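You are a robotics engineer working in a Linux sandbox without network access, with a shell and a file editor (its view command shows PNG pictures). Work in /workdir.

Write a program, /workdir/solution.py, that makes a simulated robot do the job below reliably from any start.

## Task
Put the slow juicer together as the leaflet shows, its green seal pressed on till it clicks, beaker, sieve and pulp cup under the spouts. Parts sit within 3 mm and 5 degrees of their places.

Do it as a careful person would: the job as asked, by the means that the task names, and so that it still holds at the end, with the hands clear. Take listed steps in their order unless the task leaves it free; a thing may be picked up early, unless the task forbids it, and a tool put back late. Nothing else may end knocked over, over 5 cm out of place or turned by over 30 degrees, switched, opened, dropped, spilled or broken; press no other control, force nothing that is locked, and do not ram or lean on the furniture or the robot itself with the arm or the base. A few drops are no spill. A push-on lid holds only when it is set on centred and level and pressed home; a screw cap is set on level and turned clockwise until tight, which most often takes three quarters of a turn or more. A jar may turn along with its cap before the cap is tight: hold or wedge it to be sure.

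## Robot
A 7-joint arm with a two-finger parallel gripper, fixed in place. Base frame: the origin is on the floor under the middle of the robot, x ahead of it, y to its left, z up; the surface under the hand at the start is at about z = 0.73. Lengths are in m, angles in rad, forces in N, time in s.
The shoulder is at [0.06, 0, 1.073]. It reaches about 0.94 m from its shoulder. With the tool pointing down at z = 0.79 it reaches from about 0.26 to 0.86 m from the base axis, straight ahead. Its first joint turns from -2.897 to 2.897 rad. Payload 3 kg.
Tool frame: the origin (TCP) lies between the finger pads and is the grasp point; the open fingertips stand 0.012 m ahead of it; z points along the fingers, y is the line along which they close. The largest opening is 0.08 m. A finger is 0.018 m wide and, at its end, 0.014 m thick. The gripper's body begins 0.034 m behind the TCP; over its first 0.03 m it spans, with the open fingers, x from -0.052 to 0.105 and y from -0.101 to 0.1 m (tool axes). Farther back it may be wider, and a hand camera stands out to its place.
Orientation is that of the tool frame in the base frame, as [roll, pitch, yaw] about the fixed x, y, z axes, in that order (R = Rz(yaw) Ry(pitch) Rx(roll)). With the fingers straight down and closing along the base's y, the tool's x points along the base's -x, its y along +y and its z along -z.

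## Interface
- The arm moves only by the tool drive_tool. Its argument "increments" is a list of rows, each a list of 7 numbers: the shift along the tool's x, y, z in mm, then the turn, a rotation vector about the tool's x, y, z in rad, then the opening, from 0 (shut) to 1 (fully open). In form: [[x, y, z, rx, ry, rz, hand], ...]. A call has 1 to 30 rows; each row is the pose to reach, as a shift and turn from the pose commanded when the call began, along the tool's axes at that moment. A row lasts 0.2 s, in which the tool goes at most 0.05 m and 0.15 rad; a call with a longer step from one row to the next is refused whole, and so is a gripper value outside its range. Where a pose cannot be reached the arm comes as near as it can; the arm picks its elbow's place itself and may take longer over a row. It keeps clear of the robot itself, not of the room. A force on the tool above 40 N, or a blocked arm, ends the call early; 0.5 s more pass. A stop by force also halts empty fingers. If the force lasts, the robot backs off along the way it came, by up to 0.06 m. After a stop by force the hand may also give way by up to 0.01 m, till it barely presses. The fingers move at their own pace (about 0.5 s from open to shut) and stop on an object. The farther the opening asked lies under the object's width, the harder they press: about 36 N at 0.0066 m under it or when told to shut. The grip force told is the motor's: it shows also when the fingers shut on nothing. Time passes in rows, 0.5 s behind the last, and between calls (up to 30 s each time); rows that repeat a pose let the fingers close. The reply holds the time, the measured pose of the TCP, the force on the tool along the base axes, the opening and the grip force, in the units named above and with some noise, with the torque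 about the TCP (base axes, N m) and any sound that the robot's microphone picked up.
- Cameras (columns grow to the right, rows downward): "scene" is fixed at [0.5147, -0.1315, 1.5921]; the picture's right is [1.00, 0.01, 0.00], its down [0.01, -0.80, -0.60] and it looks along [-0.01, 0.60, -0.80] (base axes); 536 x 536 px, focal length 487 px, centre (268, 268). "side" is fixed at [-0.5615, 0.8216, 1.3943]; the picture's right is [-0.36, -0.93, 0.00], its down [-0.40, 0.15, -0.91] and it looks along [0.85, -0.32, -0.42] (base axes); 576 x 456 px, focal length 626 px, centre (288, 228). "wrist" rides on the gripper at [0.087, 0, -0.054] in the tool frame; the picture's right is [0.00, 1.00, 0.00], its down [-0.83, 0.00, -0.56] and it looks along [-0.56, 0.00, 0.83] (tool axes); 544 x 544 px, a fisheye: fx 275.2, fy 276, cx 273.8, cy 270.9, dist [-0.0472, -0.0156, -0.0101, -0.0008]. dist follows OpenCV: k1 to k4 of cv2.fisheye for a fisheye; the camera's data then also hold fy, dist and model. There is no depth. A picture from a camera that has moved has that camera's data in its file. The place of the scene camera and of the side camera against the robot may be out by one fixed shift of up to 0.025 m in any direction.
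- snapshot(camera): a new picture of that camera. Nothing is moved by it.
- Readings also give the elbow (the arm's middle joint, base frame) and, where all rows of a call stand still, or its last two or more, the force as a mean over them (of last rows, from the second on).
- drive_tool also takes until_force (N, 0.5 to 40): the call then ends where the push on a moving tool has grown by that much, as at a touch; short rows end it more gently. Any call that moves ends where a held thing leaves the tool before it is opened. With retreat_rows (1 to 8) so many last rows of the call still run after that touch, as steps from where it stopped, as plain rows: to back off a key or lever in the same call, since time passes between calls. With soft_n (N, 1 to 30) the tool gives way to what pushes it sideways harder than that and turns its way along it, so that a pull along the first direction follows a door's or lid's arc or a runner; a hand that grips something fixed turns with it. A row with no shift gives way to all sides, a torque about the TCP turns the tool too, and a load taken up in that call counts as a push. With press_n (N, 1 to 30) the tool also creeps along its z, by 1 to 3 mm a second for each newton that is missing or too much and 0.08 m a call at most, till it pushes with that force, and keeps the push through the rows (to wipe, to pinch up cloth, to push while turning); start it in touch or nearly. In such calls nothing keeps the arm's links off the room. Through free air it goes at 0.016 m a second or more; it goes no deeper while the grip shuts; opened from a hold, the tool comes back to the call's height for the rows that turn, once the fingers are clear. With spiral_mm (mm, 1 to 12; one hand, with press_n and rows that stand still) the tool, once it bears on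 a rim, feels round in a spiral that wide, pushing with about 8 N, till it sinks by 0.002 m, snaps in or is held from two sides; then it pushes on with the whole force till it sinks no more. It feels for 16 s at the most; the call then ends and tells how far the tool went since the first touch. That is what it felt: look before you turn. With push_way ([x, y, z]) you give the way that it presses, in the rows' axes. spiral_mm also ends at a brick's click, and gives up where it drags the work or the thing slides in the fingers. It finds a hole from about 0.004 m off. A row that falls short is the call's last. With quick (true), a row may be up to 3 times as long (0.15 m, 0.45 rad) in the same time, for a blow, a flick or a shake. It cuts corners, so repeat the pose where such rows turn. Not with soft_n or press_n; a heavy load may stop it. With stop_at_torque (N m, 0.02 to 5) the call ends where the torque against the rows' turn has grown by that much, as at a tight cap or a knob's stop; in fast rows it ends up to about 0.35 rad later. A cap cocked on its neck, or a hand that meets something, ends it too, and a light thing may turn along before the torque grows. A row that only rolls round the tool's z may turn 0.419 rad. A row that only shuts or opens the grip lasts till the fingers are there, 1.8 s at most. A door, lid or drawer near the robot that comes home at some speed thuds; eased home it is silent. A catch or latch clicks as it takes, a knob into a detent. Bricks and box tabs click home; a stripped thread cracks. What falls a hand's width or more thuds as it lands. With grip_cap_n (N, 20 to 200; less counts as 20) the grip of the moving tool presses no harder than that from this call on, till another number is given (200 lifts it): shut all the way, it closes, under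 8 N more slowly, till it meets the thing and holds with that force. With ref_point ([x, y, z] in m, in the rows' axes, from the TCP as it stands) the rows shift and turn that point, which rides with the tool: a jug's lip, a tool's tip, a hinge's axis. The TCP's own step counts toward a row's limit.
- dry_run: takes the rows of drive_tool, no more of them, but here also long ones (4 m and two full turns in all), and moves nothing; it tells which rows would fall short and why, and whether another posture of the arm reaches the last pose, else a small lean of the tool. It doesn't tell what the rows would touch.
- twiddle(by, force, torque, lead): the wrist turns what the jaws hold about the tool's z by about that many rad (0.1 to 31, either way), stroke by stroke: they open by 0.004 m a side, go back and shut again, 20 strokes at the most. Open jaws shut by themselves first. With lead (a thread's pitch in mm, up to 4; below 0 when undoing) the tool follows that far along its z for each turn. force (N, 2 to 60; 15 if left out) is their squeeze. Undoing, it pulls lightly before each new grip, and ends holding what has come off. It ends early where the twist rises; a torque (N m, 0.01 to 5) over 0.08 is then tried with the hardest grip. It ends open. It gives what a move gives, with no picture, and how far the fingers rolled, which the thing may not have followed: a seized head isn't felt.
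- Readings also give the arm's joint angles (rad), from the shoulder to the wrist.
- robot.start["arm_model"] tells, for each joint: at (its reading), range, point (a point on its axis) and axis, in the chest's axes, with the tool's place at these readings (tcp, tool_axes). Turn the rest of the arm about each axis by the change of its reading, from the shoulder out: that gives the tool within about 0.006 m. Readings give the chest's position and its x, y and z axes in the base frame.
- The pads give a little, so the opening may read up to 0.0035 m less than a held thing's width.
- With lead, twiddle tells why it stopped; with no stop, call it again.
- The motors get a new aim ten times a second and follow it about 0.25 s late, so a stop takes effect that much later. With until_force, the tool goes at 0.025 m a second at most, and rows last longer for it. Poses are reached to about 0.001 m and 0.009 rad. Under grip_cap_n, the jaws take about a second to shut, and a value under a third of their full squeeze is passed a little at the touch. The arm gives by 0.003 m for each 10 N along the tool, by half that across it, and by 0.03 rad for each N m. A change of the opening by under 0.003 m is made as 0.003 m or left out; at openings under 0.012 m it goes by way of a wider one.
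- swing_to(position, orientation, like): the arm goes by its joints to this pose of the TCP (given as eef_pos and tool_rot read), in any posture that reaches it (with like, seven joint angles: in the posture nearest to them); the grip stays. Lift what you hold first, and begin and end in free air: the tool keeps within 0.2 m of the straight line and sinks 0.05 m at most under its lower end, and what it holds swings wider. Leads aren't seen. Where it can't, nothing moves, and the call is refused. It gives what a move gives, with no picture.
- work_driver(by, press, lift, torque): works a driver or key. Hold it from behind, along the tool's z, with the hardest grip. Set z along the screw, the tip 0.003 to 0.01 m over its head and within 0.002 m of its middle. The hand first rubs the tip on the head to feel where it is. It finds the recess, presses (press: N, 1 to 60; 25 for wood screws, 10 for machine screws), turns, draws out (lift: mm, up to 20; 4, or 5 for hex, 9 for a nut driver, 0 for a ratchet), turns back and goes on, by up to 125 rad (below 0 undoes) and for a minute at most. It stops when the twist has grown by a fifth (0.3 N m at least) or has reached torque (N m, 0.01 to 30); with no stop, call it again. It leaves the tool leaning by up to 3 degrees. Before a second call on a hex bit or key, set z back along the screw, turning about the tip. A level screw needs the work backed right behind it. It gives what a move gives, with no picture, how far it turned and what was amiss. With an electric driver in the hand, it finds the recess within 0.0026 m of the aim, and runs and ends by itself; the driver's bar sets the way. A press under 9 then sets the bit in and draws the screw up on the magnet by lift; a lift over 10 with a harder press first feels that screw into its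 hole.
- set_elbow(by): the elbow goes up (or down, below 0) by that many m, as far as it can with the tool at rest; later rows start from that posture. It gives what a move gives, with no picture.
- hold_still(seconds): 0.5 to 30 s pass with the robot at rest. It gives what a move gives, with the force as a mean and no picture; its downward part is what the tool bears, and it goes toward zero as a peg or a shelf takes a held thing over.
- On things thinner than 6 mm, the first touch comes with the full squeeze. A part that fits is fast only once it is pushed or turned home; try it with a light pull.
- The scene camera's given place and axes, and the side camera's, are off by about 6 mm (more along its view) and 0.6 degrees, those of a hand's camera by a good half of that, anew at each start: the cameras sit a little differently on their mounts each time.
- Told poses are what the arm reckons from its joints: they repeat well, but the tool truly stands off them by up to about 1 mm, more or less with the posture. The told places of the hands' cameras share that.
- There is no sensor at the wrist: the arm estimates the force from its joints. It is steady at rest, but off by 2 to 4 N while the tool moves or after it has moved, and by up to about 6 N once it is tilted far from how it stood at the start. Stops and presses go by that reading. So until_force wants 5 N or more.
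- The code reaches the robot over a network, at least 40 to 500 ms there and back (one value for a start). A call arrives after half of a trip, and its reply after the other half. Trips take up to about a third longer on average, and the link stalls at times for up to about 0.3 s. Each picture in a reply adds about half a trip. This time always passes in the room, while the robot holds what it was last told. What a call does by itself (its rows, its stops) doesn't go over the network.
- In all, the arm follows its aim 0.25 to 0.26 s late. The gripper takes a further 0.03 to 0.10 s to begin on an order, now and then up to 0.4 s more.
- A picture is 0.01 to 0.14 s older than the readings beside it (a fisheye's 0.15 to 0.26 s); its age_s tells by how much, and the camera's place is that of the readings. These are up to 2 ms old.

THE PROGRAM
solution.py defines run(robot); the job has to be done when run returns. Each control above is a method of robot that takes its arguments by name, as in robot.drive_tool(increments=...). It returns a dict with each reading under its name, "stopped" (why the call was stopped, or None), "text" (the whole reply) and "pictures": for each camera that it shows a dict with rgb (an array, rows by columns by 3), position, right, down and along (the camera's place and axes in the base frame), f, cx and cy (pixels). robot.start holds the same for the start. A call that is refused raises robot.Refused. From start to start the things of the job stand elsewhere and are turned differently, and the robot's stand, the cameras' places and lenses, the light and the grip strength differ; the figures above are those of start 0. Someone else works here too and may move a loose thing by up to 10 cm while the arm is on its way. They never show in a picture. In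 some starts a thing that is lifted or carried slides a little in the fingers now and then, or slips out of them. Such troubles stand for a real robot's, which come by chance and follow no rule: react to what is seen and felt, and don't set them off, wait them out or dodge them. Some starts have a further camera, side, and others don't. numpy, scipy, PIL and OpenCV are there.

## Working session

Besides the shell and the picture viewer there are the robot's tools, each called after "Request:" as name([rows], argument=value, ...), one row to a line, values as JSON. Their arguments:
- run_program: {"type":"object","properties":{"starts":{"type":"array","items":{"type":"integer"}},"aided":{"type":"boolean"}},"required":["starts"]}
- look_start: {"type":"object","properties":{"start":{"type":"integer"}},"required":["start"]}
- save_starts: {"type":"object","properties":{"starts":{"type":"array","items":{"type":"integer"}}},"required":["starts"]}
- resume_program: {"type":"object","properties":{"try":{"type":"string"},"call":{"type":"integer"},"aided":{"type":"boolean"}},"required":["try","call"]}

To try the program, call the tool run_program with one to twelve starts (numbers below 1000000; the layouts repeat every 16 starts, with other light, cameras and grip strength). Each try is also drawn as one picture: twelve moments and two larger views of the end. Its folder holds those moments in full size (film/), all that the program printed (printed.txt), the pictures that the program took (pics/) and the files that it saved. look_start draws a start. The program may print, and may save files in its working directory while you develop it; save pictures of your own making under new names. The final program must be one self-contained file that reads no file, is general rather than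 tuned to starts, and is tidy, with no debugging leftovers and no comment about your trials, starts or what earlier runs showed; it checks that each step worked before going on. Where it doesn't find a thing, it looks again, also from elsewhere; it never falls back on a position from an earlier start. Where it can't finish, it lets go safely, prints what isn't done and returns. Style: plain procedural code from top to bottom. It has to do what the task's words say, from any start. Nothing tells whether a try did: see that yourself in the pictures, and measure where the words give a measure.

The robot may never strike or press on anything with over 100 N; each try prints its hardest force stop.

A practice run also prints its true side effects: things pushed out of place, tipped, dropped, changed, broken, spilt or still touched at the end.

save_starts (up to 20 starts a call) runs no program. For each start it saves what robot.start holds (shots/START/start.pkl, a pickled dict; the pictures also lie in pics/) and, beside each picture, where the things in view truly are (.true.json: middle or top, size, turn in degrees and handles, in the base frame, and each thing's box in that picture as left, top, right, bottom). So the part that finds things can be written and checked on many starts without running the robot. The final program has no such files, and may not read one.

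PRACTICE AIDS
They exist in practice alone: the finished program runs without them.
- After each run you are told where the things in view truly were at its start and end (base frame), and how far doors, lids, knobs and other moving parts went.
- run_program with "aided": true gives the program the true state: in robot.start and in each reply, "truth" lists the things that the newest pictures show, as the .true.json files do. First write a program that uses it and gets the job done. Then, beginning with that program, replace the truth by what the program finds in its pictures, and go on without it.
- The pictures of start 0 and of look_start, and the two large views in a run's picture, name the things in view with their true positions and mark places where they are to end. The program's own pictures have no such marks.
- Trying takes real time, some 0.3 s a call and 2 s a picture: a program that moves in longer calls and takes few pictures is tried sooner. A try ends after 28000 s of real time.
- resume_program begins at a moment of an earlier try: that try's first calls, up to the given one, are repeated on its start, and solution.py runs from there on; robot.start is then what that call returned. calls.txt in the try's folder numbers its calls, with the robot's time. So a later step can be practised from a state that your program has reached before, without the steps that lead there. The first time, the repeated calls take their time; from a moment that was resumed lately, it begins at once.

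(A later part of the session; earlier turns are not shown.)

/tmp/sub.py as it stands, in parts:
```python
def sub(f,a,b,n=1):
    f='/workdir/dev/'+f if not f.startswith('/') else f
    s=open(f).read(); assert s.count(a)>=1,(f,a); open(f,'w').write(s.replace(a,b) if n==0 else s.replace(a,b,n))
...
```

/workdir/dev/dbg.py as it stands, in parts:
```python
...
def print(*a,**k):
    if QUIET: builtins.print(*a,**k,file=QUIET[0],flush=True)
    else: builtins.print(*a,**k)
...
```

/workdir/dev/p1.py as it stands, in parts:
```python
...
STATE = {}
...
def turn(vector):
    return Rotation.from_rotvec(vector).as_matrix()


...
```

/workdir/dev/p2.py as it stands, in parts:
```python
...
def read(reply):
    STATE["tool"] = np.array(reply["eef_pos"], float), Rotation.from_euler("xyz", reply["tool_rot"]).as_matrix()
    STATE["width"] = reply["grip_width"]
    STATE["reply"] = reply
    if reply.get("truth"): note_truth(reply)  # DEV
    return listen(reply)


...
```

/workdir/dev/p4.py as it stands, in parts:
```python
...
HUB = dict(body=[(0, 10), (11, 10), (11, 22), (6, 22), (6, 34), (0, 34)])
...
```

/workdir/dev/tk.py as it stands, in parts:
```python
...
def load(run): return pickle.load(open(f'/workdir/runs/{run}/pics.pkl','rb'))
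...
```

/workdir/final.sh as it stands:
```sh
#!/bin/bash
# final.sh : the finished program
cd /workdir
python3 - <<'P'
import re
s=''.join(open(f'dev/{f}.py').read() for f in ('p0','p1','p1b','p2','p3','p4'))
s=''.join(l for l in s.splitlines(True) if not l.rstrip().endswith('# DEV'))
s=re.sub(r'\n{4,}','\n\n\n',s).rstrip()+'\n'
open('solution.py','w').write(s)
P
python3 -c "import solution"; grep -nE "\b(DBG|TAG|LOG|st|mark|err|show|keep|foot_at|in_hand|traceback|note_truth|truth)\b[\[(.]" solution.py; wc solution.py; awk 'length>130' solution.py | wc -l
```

```bash
cd /workdir; cat dev/p3.py; sed -n 1,250p dev/p4.py
```

```text
# ---------------------------------------------------------------- knowing where the parts are
# Places to look from, in metres to the right of the motor and behind it.
STATIONS = ((-0.26, -0.03), (0, -0.03), (0.26, -0.03), (0.36, -0.12), (0.13, 0.1), (-0.13, 0.1), (-0.36, -0.12))


def view_pose(target, heading, lean, distance):
    axes = hand_axes(heading, lean)
    return target - distance * axes[:, 2], axes


def overview(place):
    """A picture from high above a place."""
    place = unit(place * (1, 1, 0)) * max(np.hypot(*place[:2]), 0.35) + (TABLE + 0.35) * Z
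    travel(within_reach((place, hand_axes(bearing(place), np.radians(-15)))))
    return look()


def calibrate():
    """Measure the motor from views all round and, while nothing stands on it, the wrist camera's mount too."""
    TAG[0] = "calibrate"  # DEV
    foot, views, bare = STATE["parts"]["motor"][0], [], STATE["fitted"] == ["motor"]
    for roll, lean, distance in ((-80, 0, 0.08), (-30, -25, 0.14), (0, 0, 0.08), (45, 20, 0.15), (90, 0, 0.08),
                                 (120, -25, 0.14), (170, 0, 0.08)):
        tool = view_pose(foot + 0.125 * Z, bearing(foot) + np.radians(roll), np.radians(lean), distance)
        if np.isfinite(tool_cost(tool, WIDEST, columns())):
            travel(tool)
            views.append(look())
    if bare:
        STATE["mount"] = np.zeros(6)
    STATE["parts"]["motor"], support = fit_pose(
        SHAPES["motor"], views, STATE["parts"]["motor"], (0.01, 0.01, 0.0003, 0, 0, 0.1), (12, 9, 6, 4, 3, 2, 2, 2),
        mount_sigma=(0.005, 0.005, 0.005, 0.01, 0.01, 0.01) if bare else None)
    print("   motor", err("motor"), round(support, 2), len(views), STATE["mount"] * 1000)  # DEV
    return support > (0.6 if bare else 0.4)


def find_motor(name):
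    """Find the motor where the scene camera suggests, or else by looking round."""
    scene = make_view(STATE["robot"].snapshot(camera="scene")["pictures"]["scene"])
    guesses = [place for score, place in likely_places(name, CUES[name], [scene], 0.4 * X, 0.7) if score > 0.52]
    guesses += [turn(angle * Z) @ STATE["tool"][0] for angle in (0, -0.5, -1.0, -1.5)]
    TAG[0] = "first"  # DEV
    if not any(find(name, [overview(place)], place, 0.25) and calibrate() for place in guesses):
        raise Setback("it was not found")


def survey(names):
    """Look over the whole table until the named parts are found."""
    TAG[0] = "survey"  # DEV
    foot, axes = STATE["parts"]["motor"]
    views = []
    for station in STATIONS:
        views.append(overview(foot + axes @ (*station, 0)))
        if len(views) == 3 and "edge" not in STATE:
            STATE["edge"] = back_edge(views)
            print("   edge", (STATE["edge"][0] - foot) @ axes)  # DEV
        if len(views) >= 3:
            names = [name for name in names if not find(name, views, foot, 0.6)]
            if not names:
                return
    print("   NOT FOUND", names)  # DEV


def locate(name):
    """Look again where a loose part and its neighbours are, since they may have been moved."""
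    TAG[0] = "locate " + name  # DEV
    if name in STATE["parts"]:
        place = STATE["parts"][name][0]
        view = overview(place)
        for other, (spot, _) in list(STATE["parts"].items()):
            if other not in STATE["fitted"] and np.linalg.norm(spot - place) < 0.25:
                DBG.clear()  # DEV
                found = find(other, [view], spot, 0.13)
                if not found or np.linalg.norm(spot - STATE["parts"][other][0]) > 0.008: print("   LOCATE", other, found, ((STATE["parts"][other][0] - spot) * 1000).round(), err(other), [(round(d[1], 2), round(d[2], 2)) for d in DBG])  # DEV
                if other == name and found:
                    STATE["rims"] = tray_rims(name, view)
                elif other == name:
                    del STATE["parts"][name]
    if name not in STATE["parts"]:
        survey([name])
    if name not in STATE["parts"]:
        raise Setback("it was not found")


def neighbours(name):
    """The parts that may hide a given one."""
    near = [(SHAPES[other], pose) for other, pose in STATE["parts"].items()
            if other != name and np.linalg.norm(pose[0] - STATE["parts"][name][0]) < 0.2]
    if STATE["held"]:
        near.append((SHAPES[STATE["held"]], compose(STATE["tool"], STATE["grip"])))
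    return near


def close_views(name, headings, gap):
    """Pictures from a gap above a part, with the hand turned about as the headings ask."""
    top, views = STATE["parts"][name][0] + height_of(name) * Z, []
    for wanted in headings:
        tools = [view_pose(top, wanted + aside, lean, gap + more) for aside in np.radians([0, 30, -30, 60, -60, 180])
                 for lean in np.radians([0, 20, -20]) for more in (0, 0.05)]
        travel(cheapest([(tool_cost(tool, WIDEST, columns()) + 0.01 * k, tool) for k, tool in enumerate(tools)]))
        views.append(look())
    return views


def squared(grip, hub):
    """A grip of the bowl, shifted so that the bowl's axis passes through a point."""
    off, along = hub - grip[0], grip[1][:, 2]
    return shifted(grip, off - (off @ along) * along)


def measure_grip():
    """See where the held part really sits in the fingers; it may have slid or turned."""
    view, name, tool = look(), STATE["held"], STATE["tool"]
    squash = np.diag([1, min(1, STATE["width"] / 0.034) if name == "seal" else 1, 1])
    grip, pivot = (STATE["grip"][0], squash @ STATE["grip"][1]), np.zeros(3)
    if name == "bowl":
        pivot = np.sign(grip[0][1]) * BOWL_WALL * Y
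        grip = squared(grip, pivot)
    guess = compose(tool, grip)
    sigma = (0.0005 if name == "seal" else 0.002, 0.001 if name == "bowl" else 0.0005, 0.002, 0.02, 0.06, 0.04)
    guesses = [shifted(guess, -slide * MM * Z) for slide in (0, 4, 8)]
    guesses += [(guess[0], turn(spin * Z) @ guess[1]) for spin in np.radians([2.5, -2.5]) if "boxes" in SHAPES[name]]
    fits = [fit_pose(SHAPES[name], [view], pose, sigma, (6, 4, 3, 2, 2), tool[0] + tool[1] @ pivot, tool[1]) for pose in guesses]
    pose, support = fits[np.argmax([fit[1] - 0.04 * (k > 0) for k, fit in enumerate(fits)])]
    place, axes = compose(inverse(tool), pose)
    before = STATE["grip"]  # DEV
    if support < (0.24 if name == "bowl" else 0.3):
        print("   grip", name, [round(float(f[1]), 2) for f in fits], in_hand(name))  # DEV
        raise Setback(f"the {name} does not sit right in the fingers")
    grip = place, Rotation.from_matrix(np.linalg.inv(squash) @ axes).as_matrix()
    STATE["grip"] = squared(grip, pivot) if name == "bowl" else grip
    print("   grip", name, (STATE["grip"][0] * 1000).round(1), "moved", ((STATE["grip"][0] - before[0]) * 1000).round(1), np.degrees(turn_between(before[1], STATE["grip"][1])).round(1), [round(float(f[1]), 2) for f in fits], in_hand(name))  # DEV


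# ---------------------------------------------------------------- taking a part
# spot: where the TCP goes, in the part's frame; jaws: opening on the way in, opening asked, width held (mm)
GRIPS = {
    "beaker": dict(spot=(0, 0, 78), jaws=(80, 0, 71)),
    "cup": dict(spot=(0, 0, 78), jaws=(80, 0, 71)),
    "sieve": dict(spot=(0, 0, 25), jaws=(80, 0, 73)),
    "bowl": dict(spot=(54.5, 0, 66), jaws=(30, 0, 3)),
    "stopper": dict(spot=(0, 0, 24), jaws=(36, 0, 17)),
    "seal": dict(spot=(0, 0, 14.5), jaws=(41, 23, 23)),
    "frame": dict(spot=(0, 0, 59), jaws=(46, 80, 65)),
    "strainer": dict(spot=(0, 0, 65), jaws=(34, 80, 50)),
    "auger": dict(spot=(0, 0, 73), jaws=(40, 0, 19.5)),
    "lid": dict(spot=(0, -16, 86), jaws=(64, 0, 42)),
    "pusher": dict(spot=(0, 0, 78), jaws=(64, 0, 43)),
}
HEADINGS = np.radians(np.arange(0, 360, 10))
SLIDE = 0.028  # so much lower than expected may a part hang in the fingers


def toward_back():
    return bearing(STATE["parts"]["motor"][1][:, 1])


def ground_under(name, pose):
    return pose[0] - (0 if is_upright(pose) else girth(name)) * Z


def footing(name):
    """Radius of the ground that a part stands on."""
    return 34 * MM if name == "strainer" else girth(name)


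def tip_depth(lean):
    """How far the fingertips reach below the TCP, in mm."""
    return 12 * np.cos(lean) + 9 * abs(np.sin(lean))


def grip_pose(name, grasp):
    """The tool's pose for a grasp of a part, with the fingertips just clear of the ground."""
    (spot, heading, lean, _), pose = grasp, STATE["parts"][name]
    tool = pose[0] + pose[1] @ spot * MM, hand_axes(heading, lean)
    return at_height(tool, max(tool[0][2], ground_under(name, pose)[2] + (2 + tip_depth(lean)) * MM))


def grasps(name):
    """The ways to hold a part: the spot, the hand's heading and lean, and whether the part can be fitted when so held.
    A stopper that lies is held aslant, to be turned upright, or else plucked, with the fingertips no higher than its axis."""
    spot, (place, axes) = np.array(GRIPS[name]["spot"], float), STATE["parts"][name]
    leans = np.radians([0, -10, 10, -20, 20])
    if not is_upright(STATE["parts"][name]):
        aslant = [(spot, bearing(-np.sign(lean) * axes[:, 2]), lean, True) for lean in np.radians([-48, -40, -32, 20])]
        above = 0.7 if place[2] - girth(name) > TABLE + 0.75 * TRAY_FLOOR else -4
        return aslant + [(13 * Z + (above + tip_depth(lean)) * axes[2], heading, lean, False)
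                         for heading in HEADINGS for lean in np.radians(np.arange(-48, 22, 6))]
    if name == "bowl":
        return [(turn(angle * Z) @ spot, bearing(axes[:, 0]) + angle + side * np.pi / 2, lean, True)
                for angle in np.radians(np.arange(-225, 46, 15)) for side in (1, -1) for lean in leans]
    headings = HEADINGS
    if name in ("seal", "stopper"):
        headings, leans = np.radians(np.arange(0, 360, 3)), np.radians(np.arange(-48, 22, 3))
    return [(spot, heading, lean, lean == 0 or name not in ("seal", "auger")) for heading in headings for lean in leans]


def ways_to_take(name, without=None, only_final=False):
    """The grasps of a part for which there is room, with their costs."""
    way_in, _, width = GRIPS[name]["jaws"]
    cylinders, opening, pose = columns(skip=[name, without]), max(way_in, width) * MM, STATE["parts"][name]
    liked = bearing(pose[1][:, 1]) if "boxes" in SHAPES[name] else toward_back()
    options = []
    for grasp in grasps(name):
        (spot, heading, _, final), tool = grasp, grip_pose(name, grasp)
        cost = tool_cost(tool, opening, cylinders) if final or not only_final else np.inf
        if np.isfinite(cost):
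            cost += 0.1 * abs(wrap(heading - liked)) + 0.005 * np.linalg.norm(spot - GRIPS[name]["spot"])
            cost += 0 if final else 2 if is_upright(pose) else 4
            fingers = np.vstack([finger_points(tool, gap * MM) for gap in (way_in, width)])
            cost += 6 * np.clip(1 - gap_to(STATE["rims"], fingers) / (5 * MM), 0, 1)
            cost += sum(np.cos(heading - tried) ** 8 for tried in STATE["tried"])
            if "boxes" in SHAPES[name]:
                cost += min(2 * strain(compose(home(name), compose(inverse(pose), tool))), 3) ** 2
            options.append((cost, grasp))
    return options


def is_held():
    """Whether the opening, and for the soft seal also the force, suit the part that should be in the fingers."""
    name = STATE["held"]
    if name == "seal":
        return STATE["reply"]["grip_force"] > SEAL_SPRING and STATE["width"] > 0.018
    return abs(STATE["width"] / MM - GRIPS[name]["jaws"][2]) < (2.5 if STATE["final"] else 10)


def check_hold():
    if not is_held():
        st("NOT HELD")  # DEV
        raise Setback("it is not between the fingers")


def close_in(name):
    """Come above a part and measure it from there, anew where it is not as expected; gives the grasp.
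    The stopper is also seen from the side, since from one side it looks alike standing and lying."""
    TAG[0] = "take " + name  # DEV
    for _ in range(3):
        grasp = cheapest(ways_to_take(name))
        STATE["opening"], (place, axes) = WIDEST, STATE["parts"][name]
        views = close_views(name, [grasp[1] + np.pi / 2], 0.05) if name == "stopper" else []
        travel(within_reach(shifted(grip_pose(name, grasp), 0.05 * Z)))
        DBG.clear()  # DEV
        found = find(name, views + [look()], place, 0.03)
        print("   take", name, grasp[0].round(), np.degrees(grasp[1:3]).round(), grasp[3], err(name), [(round(d[1], 2), round(d[2], 2)) for d in DBG])  # DEV
        now = STATE["parts"][name]
        if np.linalg.norm(now[0] - place) < 0.012 and now[1][:, 2] @ axes[:, 2] > 0.99:
            STATE["tried"].append(grasp[1])
            if not found:
                raise Setback("it is no longer where it was")
            return grasp
    raise Setback("the looks at it do not agree")


def take(name):
    way_in, asked, _ = np.array(GRIPS[name]["jaws"]) * MM
    grasp = close_in(name)
    tool, STATE["opening"], STATE["final"] = grip_pose(name, grasp), way_in, grasp[3]
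    settle(shifted(tool, 0.025 * Z), within=0.5 * MM)
    move(tool)
    if name == "stopper":  # shut in steps, or the fingertips may jam on its round side
        for gap in np.linspace(way_in, 0.015, 7)[1:]:
            set_jaws(gap, 30)
    set_jaws(asked, 200 if name == "auger" else 30)
    st("gripped " + name)  # DEV
    pose = STATE["parts"].pop(name)
    STATE["vacated"].append((footing(name), ground_under(name, pose)))
    STATE["stance"] = shifted(pose, -ground_under(name, pose))
    STATE["held"], STATE["grip"] = name, compose(inverse(STATE["tool"]), pose)
    check_hold()
    move(within_reach(shifted(STATE["tool"], 0.03 * Z)))
    check_hold()
    STATE["tried"] = []


def let_go():
    """Open the fingers where they are and draw them out."""
    name = STATE["held"]
    STATE["parts"][name], STATE["held"] = compose(STATE["tool"], STATE["grip"]), None
    set_jaws(GRIPS[name]["jaws"][0] * MM)
    move(within_reach(shifted(STATE["tool"], 0.06 * Z)))


# ---------------------------------------------------------------- placing a part
# The part that carries it, its foot in that part's frame, and the depth to which it goes in (mm).
HOMES = {"beaker": ("motor", SEAT["beaker"], 5), "cup": ("motor", SEAT["cup"], 5), "sieve": ("beaker", (0, 0, 66), 18),
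         "bowl": ("motor", (0, 0, 122), 44), "stopper": ("bowl", (-66, -46, 27), 10), "seal": ("bowl", (0, 0, 11), 25),
         "frame": ("bowl", (0, 0, 10), 66), "strainer": ("bowl", (0, 0, 10), 66), "auger": ("bowl", (0, 0, 10), 66),
         "lid": ("bowl", (0, 0, 69), 18), "pusher": ("lid", (0, -16, 29), 67)}
INSIDE = ("seal", "frame", "strainer", "auger")
ROUND = [turn(angle * Z) @ X for angle in np.radians([0, 180, 120, 300, 60, 240])]


def home(name):
    host, offset, _ = HOMES[name]
    return compose(STATE["parts"][host], (np.array(offset) * MM, np.eye(3)))


def tool_for(target):
    return compose(target, inverse(STATE["grip"]))


def ways_to_put(target, skip=()):
    """The turns of the held part at a target that the hand can manage, with their costs."""
    cylinders, options = columns(skip), []
    for spin in [0] if "boxes" in SHAPES[STATE["held"]] else HEADINGS:
        pose = target[0], turn(spin * Z) @ target[1]
        tool = tool_for(pose)
        cost = tool_cost(tool, STATE["width"] + 0.008, cylinders) + 0.1 * abs(wrap(as_numbers(tool)[6] - toward_back()))
        options.append((cost, pose))
    return options


def cost_to_take(name, **options):
    return min((cost for cost, _ in ways_to_take(name, **options)), default=np.inf)


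def set_down(room_for=None):
    """Set the held part down on a handy place that a part has left free, leaving room to take another."""
    name, stance, cylinders, options = STATE["held"], STATE["stance"], columns(), []
    for radius, ground in STATE["vacated"]:
        if radius >= (footing(name) if is_upright(stance) else 0.03) and gap_to(cylinders, ground[None]) > girth(name) - 5 * MM:
            puts = ways_to_put(shifted(stance, ground))
            for alike in [puts] if is_upright(stance) else [[put] for put in puts]:
                STATE["parts"][name] = alike[0][1]
                extra = min(cost_to_take(name, only_final=True), 10) + (cost_to_take(room_for) if room_for else 0)
                del STATE["parts"][name]
                options += [(cost + extra, pose) for cost, pose in alike]
    tool = tool_for(cheapest(options))
    travel(shifted(tool, SLIDE * Z))
    feel(-(SLIDE + 6 * MM) * Z)
    st(f"set down {name} high by {(STATE['tool'][0][2] - tool[0][2]) * 1000:.1f}")  # DEV
    let_go()


def bring_over(name):
    """Carry the held part above its place and measure it there; gives the pose that it is to have."""
    TAG[0] = "put " + name  # DEV
    target = cheapest(ways_to_put(home(name), ("motor", "bowl", *INSIDE) if name in INSIDE else ()))
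    travel(shifted(tool_for(target), (HOMES[name][2] + 15) * MM * Z))
    check_hold()
    measure_grip()
    return target


def lower(target, slack, beyond=5 * MM):
    """Lower the held part to a pose, aiming so far beyond it; where it catches, measure it anew and try it turned or shifted."""
    (place, axes), depth = target, HOMES[STATE["held"]][2] * MM
    if "boxes" in SHAPES[STATE["held"]]:
        tries = [(place, turn(spin * Z) @ axes) for spin in np.radians([0, 1.5, -1.5, 3, -3])]
        tries += [(place + 1.4 * MM * way, axes) for way in ROUND]
    else:
        tries = [target, target] + [(place + radius * MM * way, axes) for radius in (1.2, 2.4) for way in ROUND]
    for pose in tries:
        tool = tool_for(pose)
        settle(shifted(tool, (depth + 4 * MM) * Z), STATE["grip"][0])
        touched = feel(-(depth + 4 * MM + beyond) * Z)
        st(f"down {STATE['held']} {((pose[0] - place)[:2] * 1000).round(1)} {np.degrees(turn_between(axes, pose[1])[2]):.1f}: high by {(STATE['tool'][0][2] - tool[0][2]) * 1000:.1f}")  # DEV
        if beyond > 0 and not touched:
            raise Setback("there is nothing under it")
        if STATE["tool"][0][2] < tool[0][2] + slack:
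            return
        move(shifted(tool, (depth + 15 * MM) * Z))
        measure_grip()
    raise Setback("it does not go in")


def put_plain(name):
    """Set a part on its seat; lid and pusher are let go just above theirs, so as not to jolt the loose parts under them."""
    beyond = -1.2 if name in ("lid", "pusher") else 5
    lower(bring_over(name), (2.2 if name in SEAT else 3.5) * MM, beyond * MM)
    let_go()


def sits_right(name):
    """Look at a part's place and tell whether the part is in it."""
    TAG[0] = "inspect " + name  # DEV
    STATE["opening"], target = WIDEST, home(name)
    STATE["parts"][name] = target
    headings = (toward_back() + np.pi / 2, toward_back()) if name in ("bowl", "lid") else (as_numbers(STATE["tool"])[6],)
    views = close_views(name, headings, 0.04)
    (place, axes), support = fit_pose(SHAPES[name], views, target, (0.002, 0.002, 0.002, 0.03, 0.03, 0.03), (6, 4, 3, 2, 2),
                                      others=neighbours(name))
```

```bash
cd /workdir; sed -n 251,540p dev/p4.py
```

```text
    spin = wrap(bearing(axes[:, 0]) - bearing(target[1][:, 0]))
    print("   inspect", name, ((place - target[0]) * 1000).round(1), np.degrees(turn_between(target[1], axes)).round(1), round(support, 2), err(name)); show(name)  # DEV
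    STATE["parts"][name] = np.r_[place[:2], target[0][2]], turn(spin * Z) @ target[1]
    tilt = np.degrees(np.linalg.norm(tipping(Z, axes[:, 2])))
    return support > 0.4 and np.linalg.norm(place - target[0]) < 4 * MM and tilt < (1.2 if name == "lid" else 5)


def press(force, deepest=0.0, drift=np.zeros(3), steps=1):
    """Press down in short steps, drifting sideways over so many of them, until the force, a depth or a click."""
    (place, axes), clicks = STATE["tool"], STATE["clicks"]
    for step in range(1, 16):
        sink = 2 * MM * (STATE["reply"]["contact_force"][2] < force)
        aim = np.r_[(place + drift * min(1, step / steps))[:2], STATE["tool"][0][2] - sink]
        stopped = send([(aim, axes)] * 3)
        LOG.append(f"{(STATE['tool'][0][2] - place[2]) * 1000:.1f}@{STATE['reply']['contact_force'][2]:.0f}")  # DEV
        if stopped or STATE["clicks"] > clicks or STATE["tool"][0][2] < deepest:
            break
        if step >= steps and STATE["reply"]["contact_force"][2] > force:
            break
    print("      press", " ".join(LOG)); LOG.clear()  # DEV


def unload():
    send([shifted(STATE["tool"], 0.012 * Z)] * 3)


# ---------------------------------------------------------------- the stopper
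STOPPER_HEAD = dict(body=[(0, 8), (8.8, 8), (8.8, 20.6), (7.5, 22), (0, 22)])
BOWL_GIVE = 2.3 * MM  # so far the socket moves outward as the bowl tips under a push


def outward():
    return unit((home("stopper")[0] - STATE["parts"]["bowl"][0]) * (1, 1, 0))


def put_stopper(name):
    target = bring_over(name)
    lower(target, 8 * MM)
    press(12, tool_for(target)[0][2] - 2 * MM, BOWL_GIVE * outward(), 4)
    let_go()


def see_stopper(name):
    """Measure the stopper from two sides and tell whether it is in its socket."""
    TAG[0] = "see stopper"  # DEV
    STATE["opening"], STATE["parts"][name] = WIDEST, home(name)
    views = close_views(name, bearing(-outward()) + np.radians([-50, 50]), 0.05)
    STATE["parts"][name], support = fit_pose(STOPPER_HEAD, views, home(name), (0.003, 0.003, 0.002, 0.3, 0.3, 0),
                                             (8, 6, 4, 3, 2, 2), home(name)[0] + 15 * MM * Z)
    pose = STATE["parts"][name]  # DEV
    print("   stopper", ((pose[0] - home("stopper")[0]) * 1000).round(1), "lean", np.degrees(pose[1][:2, 2]).round(1), round(support, 2)); show("stopper")  # DEV
    return support > 0.55


def push_stopper_home(name):
    """Press the stopper with the shut fingertips, drawing it upright, until it sits."""
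    for attempt in range(4):
        place, axes = STATE["parts"][name]
        STATE["opening"] = 0
        travel((place + 22 * MM * axes[:, 2] + 20 * MM * Z, hand_axes(bearing(-outward()))))
        feel(-14 * MM * Z)
        press(18 + 3 * attempt, drift=BOWL_GIVE / 2 * outward() - 0.02 * axes[:, 2], steps=6)
        unload()
        if not see_stopper(name):
            raise Setback("it has left its socket")
        place, axes = STATE["parts"][name]
        if place[2] < home(name)[0][2] + (0.8 + 0.2 * attempt) * MM and axes[2, 2] > np.cos(np.radians(6 + attempt)):
            return
    raise Setback("it does not go home")


# ---------------------------------------------------------------- the seal
HUB = dict(body=[(0, 10), (11, 10), (11, 22), (6, 22), (6, 34), (0, 34)])
ROCKING = ((0, 1), (0, 2), (0, 3), (1.5, 2), (1.5, 0.5), (0, 1), (-1.5, 0.5), (-1.5, 2), (0, 1.5), (0, 0), (0, -1.5), (0, 0))


def put_seal(name):
    """Pass the seal down the shaft as far as the hand fits into the bowl, and let it drop onto the hub."""
    tool = tool_for(bring_over(name))
    lowest = STATE["parts"]["bowl"][0][2] + 0.042
    settle(at_height(tool, lowest + 0.011))
    feel(-0.011 * Z)
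    st("seal down")  # DEV
    if STATE["tool"][0][2] > lowest + 0.004:
        raise Setback("it does not go onto the shaft")
    let_go()


def see_seal(name):
    """Measure the seal from two sides and tell whether it is round the shaft, level or cocked."""
    TAG[0] = "see seal"  # DEV
    bowl, fits = STATE["parts"]["bowl"], []
    STATE["opening"] = WIDEST
    views = close_views("bowl", (toward_back() + np.pi / 2, toward_back()), 0.02)
    for tilt, height, aside, count in ((0, 12, 0, 1), (12, 18, 2, 8), (25, 18, 0, 8), (0, 22, 3, 6)):
        for way in (turn(angle * Z) @ X for angle in np.arange(count) * 2 * np.pi / count):
            guess = bowl[0] + (height * Z + aside * way) * MM, turn(np.radians(tilt) * np.cross(Z, way))
            fits.append(fit_pose(SHAPES[name], views, guess, (0.002, 0.002, 0.002, 0.15, 0.15, 0), (4, 3, 2, 2), others=[(HUB, bowl)]))
    STATE["parts"][name], support = max(fits, key=lambda fit: fit[1])
    pose = STATE["parts"][name]  # DEV
    print("   seal", ((pose[0] - bowl[0]) * 1000).round(1), "tilt", np.degrees(np.arccos(pose[1][2, 2])).round(1), "high", np.degrees(bearing(-pose[1][:, 2])).round(), round(support, 2)); show("seal")  # DEV
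    return support > 0.55


def auger_over_hub(side):
    """The tool's pose that holds the auger off the hub's middle, so that its skirt lies over one side of the seal."""
    foot = STATE["parts"]["bowl"][0] - 0.012 * side + 0.038 * Z
    tools = [(foot - axes @ STATE["grip"][0], axes) for axes in (hand_axes(bearing(side) + k * np.pi / 2) for k in (1, -1))]
    return min(tools, key=lambda tool: abs(wrist_roll(tool)))


def work_seal(side, force):
    """Draw the auger's skirt across the hub, which levels a cocked seal, till it sinks onto the seal; then press and rock."""
    travel(shifted(auger_over_hub(side), 0.045 * Z))
    measure_grip()
    tool, clicks = auger_over_hub(side), STATE["clicks"]
    hub_top = STATE["parts"]["bowl"][0][2] + 0.022 + STATE["grip"][0][2]
    settle(tool, STATE["grip"][0], 0.5 * MM)
    feel(-0.022 * Z)
    foot_at("touch", side)  # DEV
    press(11, min(hub_top - 0.7 * MM, STATE["tool"][0][2] - 1.4 * MM), 6 * MM * side, 12)
    foot_at("drawn", side)  # DEV
    if STATE["clicks"] == clicks and STATE["tool"][0][2] < hub_top:
        press(force, hub_top - 6 * MM)
        place, axes = STATE["tool"]
        foot = place + axes @ STATE["grip"][0]
        leans = [turn(np.radians(a * side + b * np.cross(Z, side))) @ axes for a, b in ROCKING for _ in range(2)]
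        if STATE["clicks"] == clicks:
            send([(foot - lean @ STATE["grip"][0], lean) for lean in leans])
        foot_at("rocked", side)  # DEV
    unload()
    move(shifted(tool, 0.045 * Z))


def click_seal(name):
    """The fingers cannot reach the seal in the bowl, so the auger's skirt presses it on."""
    axes = STATE["parts"][name][1]
    side = unit(-axes[:, 2] * (1, 1, 0)) if axes[2, 2] < np.cos(0.1) else turn(toward_back() * Z) @ Y
    if STATE["clicks"] == 0:
        fetch("auger")
        for attempt in range(6):
            if STATE["clicks"] == 0:
                TAG[0] = "work seal"  # DEV
                work_seal(turn(2.4 * attempt * Z) @ side, min(24 + 3 * attempt, 31))
        set_down()
    if not see_seal(name) or STATE["clicks"] == 0:
        raise Setback("it has not clicked")
    sits_right("bowl")


# ---------------------------------------------------------------- the job
ORDER = ("beaker", "cup", "sieve", "bowl", "stopper", "seal", "frame", "strainer", "auger", "lid", "pusher")
# How a part is put in, how that is checked, and how it is then pressed home.
METHODS = {"stopper": (put_stopper, see_stopper, push_stopper_home), "seal": (put_seal, see_seal, click_seal)}


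def make_room(name):
    """Move aside a loose part that keeps the hand from the named one."""
    place, cost = STATE["parts"][name][0], cost_to_take(name)
    near = [other for other, pose in STATE["parts"].items()
            if cost > 6 and other not in STATE["fitted"] + [name] and np.linalg.norm(pose[0] - place) < 0.35]
    cost_without, other = min(((cost_to_take(name, without=other), other) for other in near), default=(cost, None))
    if cost_without < cost - 3:
        print("   make room", other, cost, cost_without)  # DEV
        take(other)
        set_down(room_for=name)


def fetch(name):
    """Take a part so that it can be fitted; where it lies badly for that, set it down elsewhere first."""
    locate(name)
    make_room(name)
    for _ in range(3):
        take(name)
        if STATE["final"]:
            return
        set_down()
    raise Setback("it cannot be held as it has to be")


def rise():
    """Go slowly up by a hand's breadth, as far as the arm will."""
    start, end = STATE["tool"], within_reach(shifted(STATE["tool"], 0.07 * Z))
    send([(place, start[1]) for place in np.linspace(start[0], end[0], 15)[1:]])


def back_off():
    """Rise clear after a setback, and set down what is still in the hand."""
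    if STATE["held"] and not is_held():
        let_go()
    rise()
    if STATE["held"]:
        set_down()


def check_motor():
    """Look whether the motor still stands where it did; if not, find it anew, with the parts on its seats."""
    motor, carried = STATE["parts"]["motor"], STATE["fitted"][1:]
    pose, support = fit_on_table("motor", [overview(motor[0])], motor, (4, 3, 2, 2))
    print("   check motor", ((pose[0] - motor[0]) * 1000).round(1), round(support, 2))  # DEV
    if support > 0.3 and np.linalg.norm(pose[0] - motor[0]) < 2 * MM:
        return
    STATE["parts"] = {name: pose for name, pose in STATE["parts"].items() if name not in carried}
    try:
        find_motor("motor")
    finally:
        for name in carried:
            STATE["parts"][name] = home(name)


def persist(step, name):
    """Do a step, and begin it anew after a setback."""
    for attempt in range(6):
        try:
            if attempt > 0:
                back_off()
            if attempt > 1 and "edge" in STATE and "bowl" not in STATE["fitted"]:
                check_motor()
            return step(name)
        except Setback as setback:
            print(f"{name}: {setback}.")
    raise Setback(f"too many setbacks with the {name}")


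def place_part(name):
    """Put a part in its place, unless it has already got there."""
    put, is_there, _ = METHODS.get(name, (put_plain, sits_right, None))
    if name in STATE["parts"] and np.linalg.norm((STATE["parts"][name][0] - home(name)[0])[:2]) < 0.03:
        if is_there(name):
            return
        del STATE["parts"][name]
    fetch(name)
    mark(name + "_held")  # DEV
    put(name)
    if not is_there(name):
        raise Setback("it is not in its place")


def install(name):
    STATE["clicks"] = 0
    persist(place_part, name)
    STATE["fitted"].append(name)
    if name in METHODS:
        mark(name + "_in")  # DEV
        persist(METHODS[name][2], name)
    mark(name)  # DEV


def lay_down():
    """Lower what is in the hand till it bears on something, and let go."""
    if STATE["held"]:
        feel(-0.25 * Z, step=0.01)
        let_go()


def stand_down():
    """End with an empty hand, well above everything."""
    for step in (back_off, lay_down, rise):
        try:
            step()
        except Setback as setback:
            print(f"Standing down: {setback}.")


def run(robot):
    STATE.update(robot=robot, mount=np.zeros(6), parts={}, rims=np.zeros((0, 4)), vacated=[], fitted=["motor"], tried=[],
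                 held=None, clicks=0, opening=WIDEST)
    read(robot.start)
    to_do = list(ORDER)
    try:
        persist(find_motor, "motor")
        persist(survey, [name for name in CUES if name in ORDER])
        mark("survey")  # DEV
        while to_do:
            install(to_do[0])
            to_do.pop(0)
        print("The juicer is put together.")
    except (Setback, robot.Refused) as trouble:
        print(traceback.format_exc())  # DEV
        print(f"Stopped: {trouble}. Not done: {', '.join(to_do)}.")
    stand_down()
```

```bash
cd /workdir; python3 - <<'P'
import json,glob,numpy as np
for s in range(100,116):
    f=sorted(glob.glob(f'shots/{s}/pics/*scene*.true.json'))
    if not f: print(s,'none'); continue
    d=json.load(open(f[0]))
    things=d if isinstance(d,list) else d.get('things',d)
    for t in things:
        if 'motor' in t.get('name',''):
            m=t.get('middle'); print(s,t['name'],m,round(np.degrees(np.arctan2(m[1],m[0]))),round(np.hypot(m[0],m[1]),2))
P
cat /tmp/sub.py; awk 'length>130 && !/# DEV$/ {print FILENAME": "FNR": "$0}' dev/p1.py dev/p1b.py dev/p2.py dev/p3.py dev/p4.py
```

```text
def sub(f,a,b,n=1):
    f='/workdir/dev/'+f if not f.startswith('/') else f
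    s=open(f).read(); assert s.count(a)>=1,(f,a); open(f,'w').write(s.replace(a,b) if n==0 else s.replace(a,b,n))
def between(f,a,b,new):
    f='/workdir/dev/'+f; s=open(f).read(); i=s.index(a); j=s.index(b,i) if b else len(s); open(f,'w').write(s[:i]+new+s[j:])
dev/p1.py: 38:                  boxes=[(90, 57, 70, 8.6, 11.8, 8, 79.5), (90, 57, 70, -11.8, -8.6, 8, 79.5), (-35, 55.5, 89.2, -12.7, 12.7, 4, 29.5)],
dev/p1b.py: 72:         layers = [((dx * dx - dy * dy).sum(-1) / size, ring * np.cos(angle)), (2 * (dx * dy).sum(-1) / size, ring * np.sin(angle))]
dev/p4.py: 348:             fits.append(fit_pose(SHAPES[name], views, guess, (0.002, 0.002, 0.002, 0.15, 0.15, 0), (4, 3, 2, 2), others=[(HUB, bowl)]))Traceback (most recent call last):
  File "<stdin>", line 9, in <module>
TypeError: 'NoneType' object is not subscriptable
```

```bash
cd /workdir; python3 - <<'P'
import json,glob,numpy as np
for s in range(100,116):
    f=sorted(glob.glob(f'shots/{s}/pics/*scene*.true.json'))
    if not f: print(s,'none'); continue
    d=json.load(open(f[0]))
    things=d if isinstance(d,list) else d.get('things',d)
    for t in things:
        if 'motor' in t.get('name',''):
            m=t.get('middle') or t.get('top') or t.get('position')
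            if m is None: print(t); continue
            print(s,t['name'],m,round(np.degrees(np.arctan2(m[1],m[0]))),round(np.hypot(m[0],m[1]),2))
P
```

```text
{'name': 'juicer motor', 'centre': [0.498, 0.427, 0.812], 'size': [0.249, 0.171, 0.165], 'yaw': -45.0, 'tilt': 0, 'foot_top_z': [0.73, 0.895], 'box': [238, 233, 338, 365]}
{'name': 'juicer motor', 'centre': [0.392, 0.392, 0.812], 'size': [0.249, 0.171, 0.165], 'yaw': -45.0, 'tilt': 0, 'foot_top_z': [0.73, 0.895], 'box': [180, 241, 262, 344]}
{'name': 'juicer motor', 'centre': [0.427, 0.357, 0.812], 'size': [0.249, 0.171, 0.165], 'yaw': -45.0, 'tilt': 0, 'foot_top_z': [0.73, 0.895], 'box': [258, 220, 359, 357]}
{'name': 'juicer motor', 'centre': [0.534, 0.392, 0.812], 'size': [0.249, 0.171, 0.165], 'yaw': -45.0, 'tilt': 0, 'foot_top_z': [0.73, 0.895], 'box': [239, 222, 338, 351]}
{'name': 'juicer motor', 'centre': [0.534, 0.392, 0.812], 'size': [0.249, 0.171, 0.165], 'yaw': -45.0, 'tilt': 0, 'foot_top_z': [0.73, 0.895], 'box': [215, 246, 305, 362]}
{'name': 'juicer motor', 'centre': [0.569, 0.286, 0.812], 'size': [0.249, 0.171, 0.165], 'yaw': -45.0, 'tilt': 0, 'foot_top_z': [0.73, 0.895], 'box': [252, 236, 349, 361]}
{'name': 'juicer motor', 'centre': [0.498, 0.357, 0.812], 'size': [0.249, 0.171, 0.165], 'yaw': -45.0, 'tilt': 0, 'foot_top_z': [0.73, 0.895], 'box': [184, 224, 276, 345]}
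{'name': 'juicer motor', 'centre': [0.534, 0.463, 0.812], 'size': [0.249, 0.171, 0.165], 'yaw': -45.0, 'tilt': 0, 'foot_top_z': [0.73, 0.895], 'box': [154, 229, 256, 366]}
{'name': 'juicer motor', 'centre': [0.534, 0.321, 0.812], 'size': [0.249, 0.171, 0.165], 'yaw': -45.0, 'tilt': 0, 'foot_top_z': [0.73, 0.895], 'box': [192, 218, 286, 345]}
{'name': 'juicer motor', 'centre': [0.427, 0.357, 0.812], 'size': [0.249, 0.171, 0.165], 'yaw': -45.0, 'tilt': 0, 'foot_top_z': [0.73, 0.895], 'box': [168, 217, 270, 351]}
{'name': 'juicer motor', 'centre': [0.427, 0.286, 0.812], 'size': [0.249, 0.171, 0.165], 'yaw': -45.0, 'tilt': 0, 'foot_top_z': [0.73, 0.895], 'box': [219, 233, 314, 355]}
{'name': 'juicer motor', 'centre': [0.498, 0.215, 0.812], 'size': [0.249, 0.171, 0.165], 'yaw': -45.0, 'tilt': 0, 'foot_top_z': [0.73, 0.895], 'box': [258, 219, 347, 335]}
{'name': 'juicer motor', 'centre': [0.463, 0.392, 0.812], 'size': [0.249, 0.171, 0.165], 'yaw': -45.0, 'tilt': 0, 'foot_top_z': [0.73, 0.895], 'box': [167, 225, 261, 352]}
{'name': 'juicer motor', 'centre': [0.534, 0.392, 0.812], 'size': [0.249, 0.171, 0.165], 'yaw': -45.0, 'tilt': 0, 'foot_top_z': [0.73, 0.895], 'box': [178, 214, 268, 338]}
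{'name': 'juicer motor', 'centre': [0.392, 0.392, 0.812], 'size': [0.249, 0.171, 0.165], 'yaw': -45.0, 'tilt': 0, 'foot_top_z': [0.73, 0.895], 'box': [212, 224, 316, 357]}
{'name': 'juicer motor', 'centre': [0.534, 0.392, 0.812], 'size': [0.249, 0.171, 0.165], 'yaw': -45.0, 'tilt': 0, 'foot_top_z': [0.73, 0.895], 'box': [249, 222, 351, 359]}
```

```bash
cd /workdir; python3 - <<'P'
exec(open('/tmp/sub.py').read())
sub('p3.py','''    guesses += [turn(angle * Z) @ STATE["tool"][0] for angle in (0, -0.5, -1.0, -1.5)]''','''    guesses += [turn(angle * Z) @ (0.55 * X) for angle in (0, 0.5, -0.5, 1, -1)]''') if 'def find_motor' in open('dev/p3.py').read() else None
for f in ('p2.py','p4.py'):
    if 'def find_motor' in open('dev/'+f).read():
        sub(f,'''    guesses += [turn(angle * Z) @ STATE["tool"][0] for angle in (0, -0.5, -1.0, -1.5)]''','''    guesses += [turn(angle * Z) @ (0.55 * X) for angle in (0, 0.5, -0.5, 1, -1)]''')
sub('p1.py','''(90, 57, 70, -11.8, -8.6, 8, 79.5), (-35, 55.5''','''(90, 57, 70, -11.8, -8.6, 8, 79.5),
                        (-35, 55.5''')
sub('p1b.py','''ring * np.cos(angle)), (2 * (dx''','''ring * np.cos(angle)),
                  (2 * (dx''')
sub('p4.py','''0.15, 0.15, 0), (4, 3, 2, 2), others=[(HUB, bowl)]))''','''0.15, 0.15, 0), (4, 3, 2, 2),
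                                 others=[(HUB, bowl)]))''')
P
grep -n "0.55 \* X" dev/p*.py; ./final.sh; python3 - <<'P'
import ast,re,collections
s=open('/workdir/solution.py').read()
t=ast.parse(s)
names=[n.name for n in t.body if isinstance(n,ast.FunctionDef)]+[x.id for n in t.body if isinstance(n,ast.Assign) for tt in n.targets for x in ast.walk(tt) if isinstance(x,ast.Name)]
for n in names:
    if len(re.findall(r'\b'+n+r'\b',s))<2: print('unused',n)
P
python3 -m pyflakes solution.py 2>&1 | head; cp solution.py dev/final_v2.py
```

```text
dev/p3.py:43:    guesses += [turn(angle * Z) @ (0.55 * X) for angle in (0, 0.5, -0.5, 1, -1)]
 1390  8677 64509 solution.py
0
python3.13: No module named pyflakes
```

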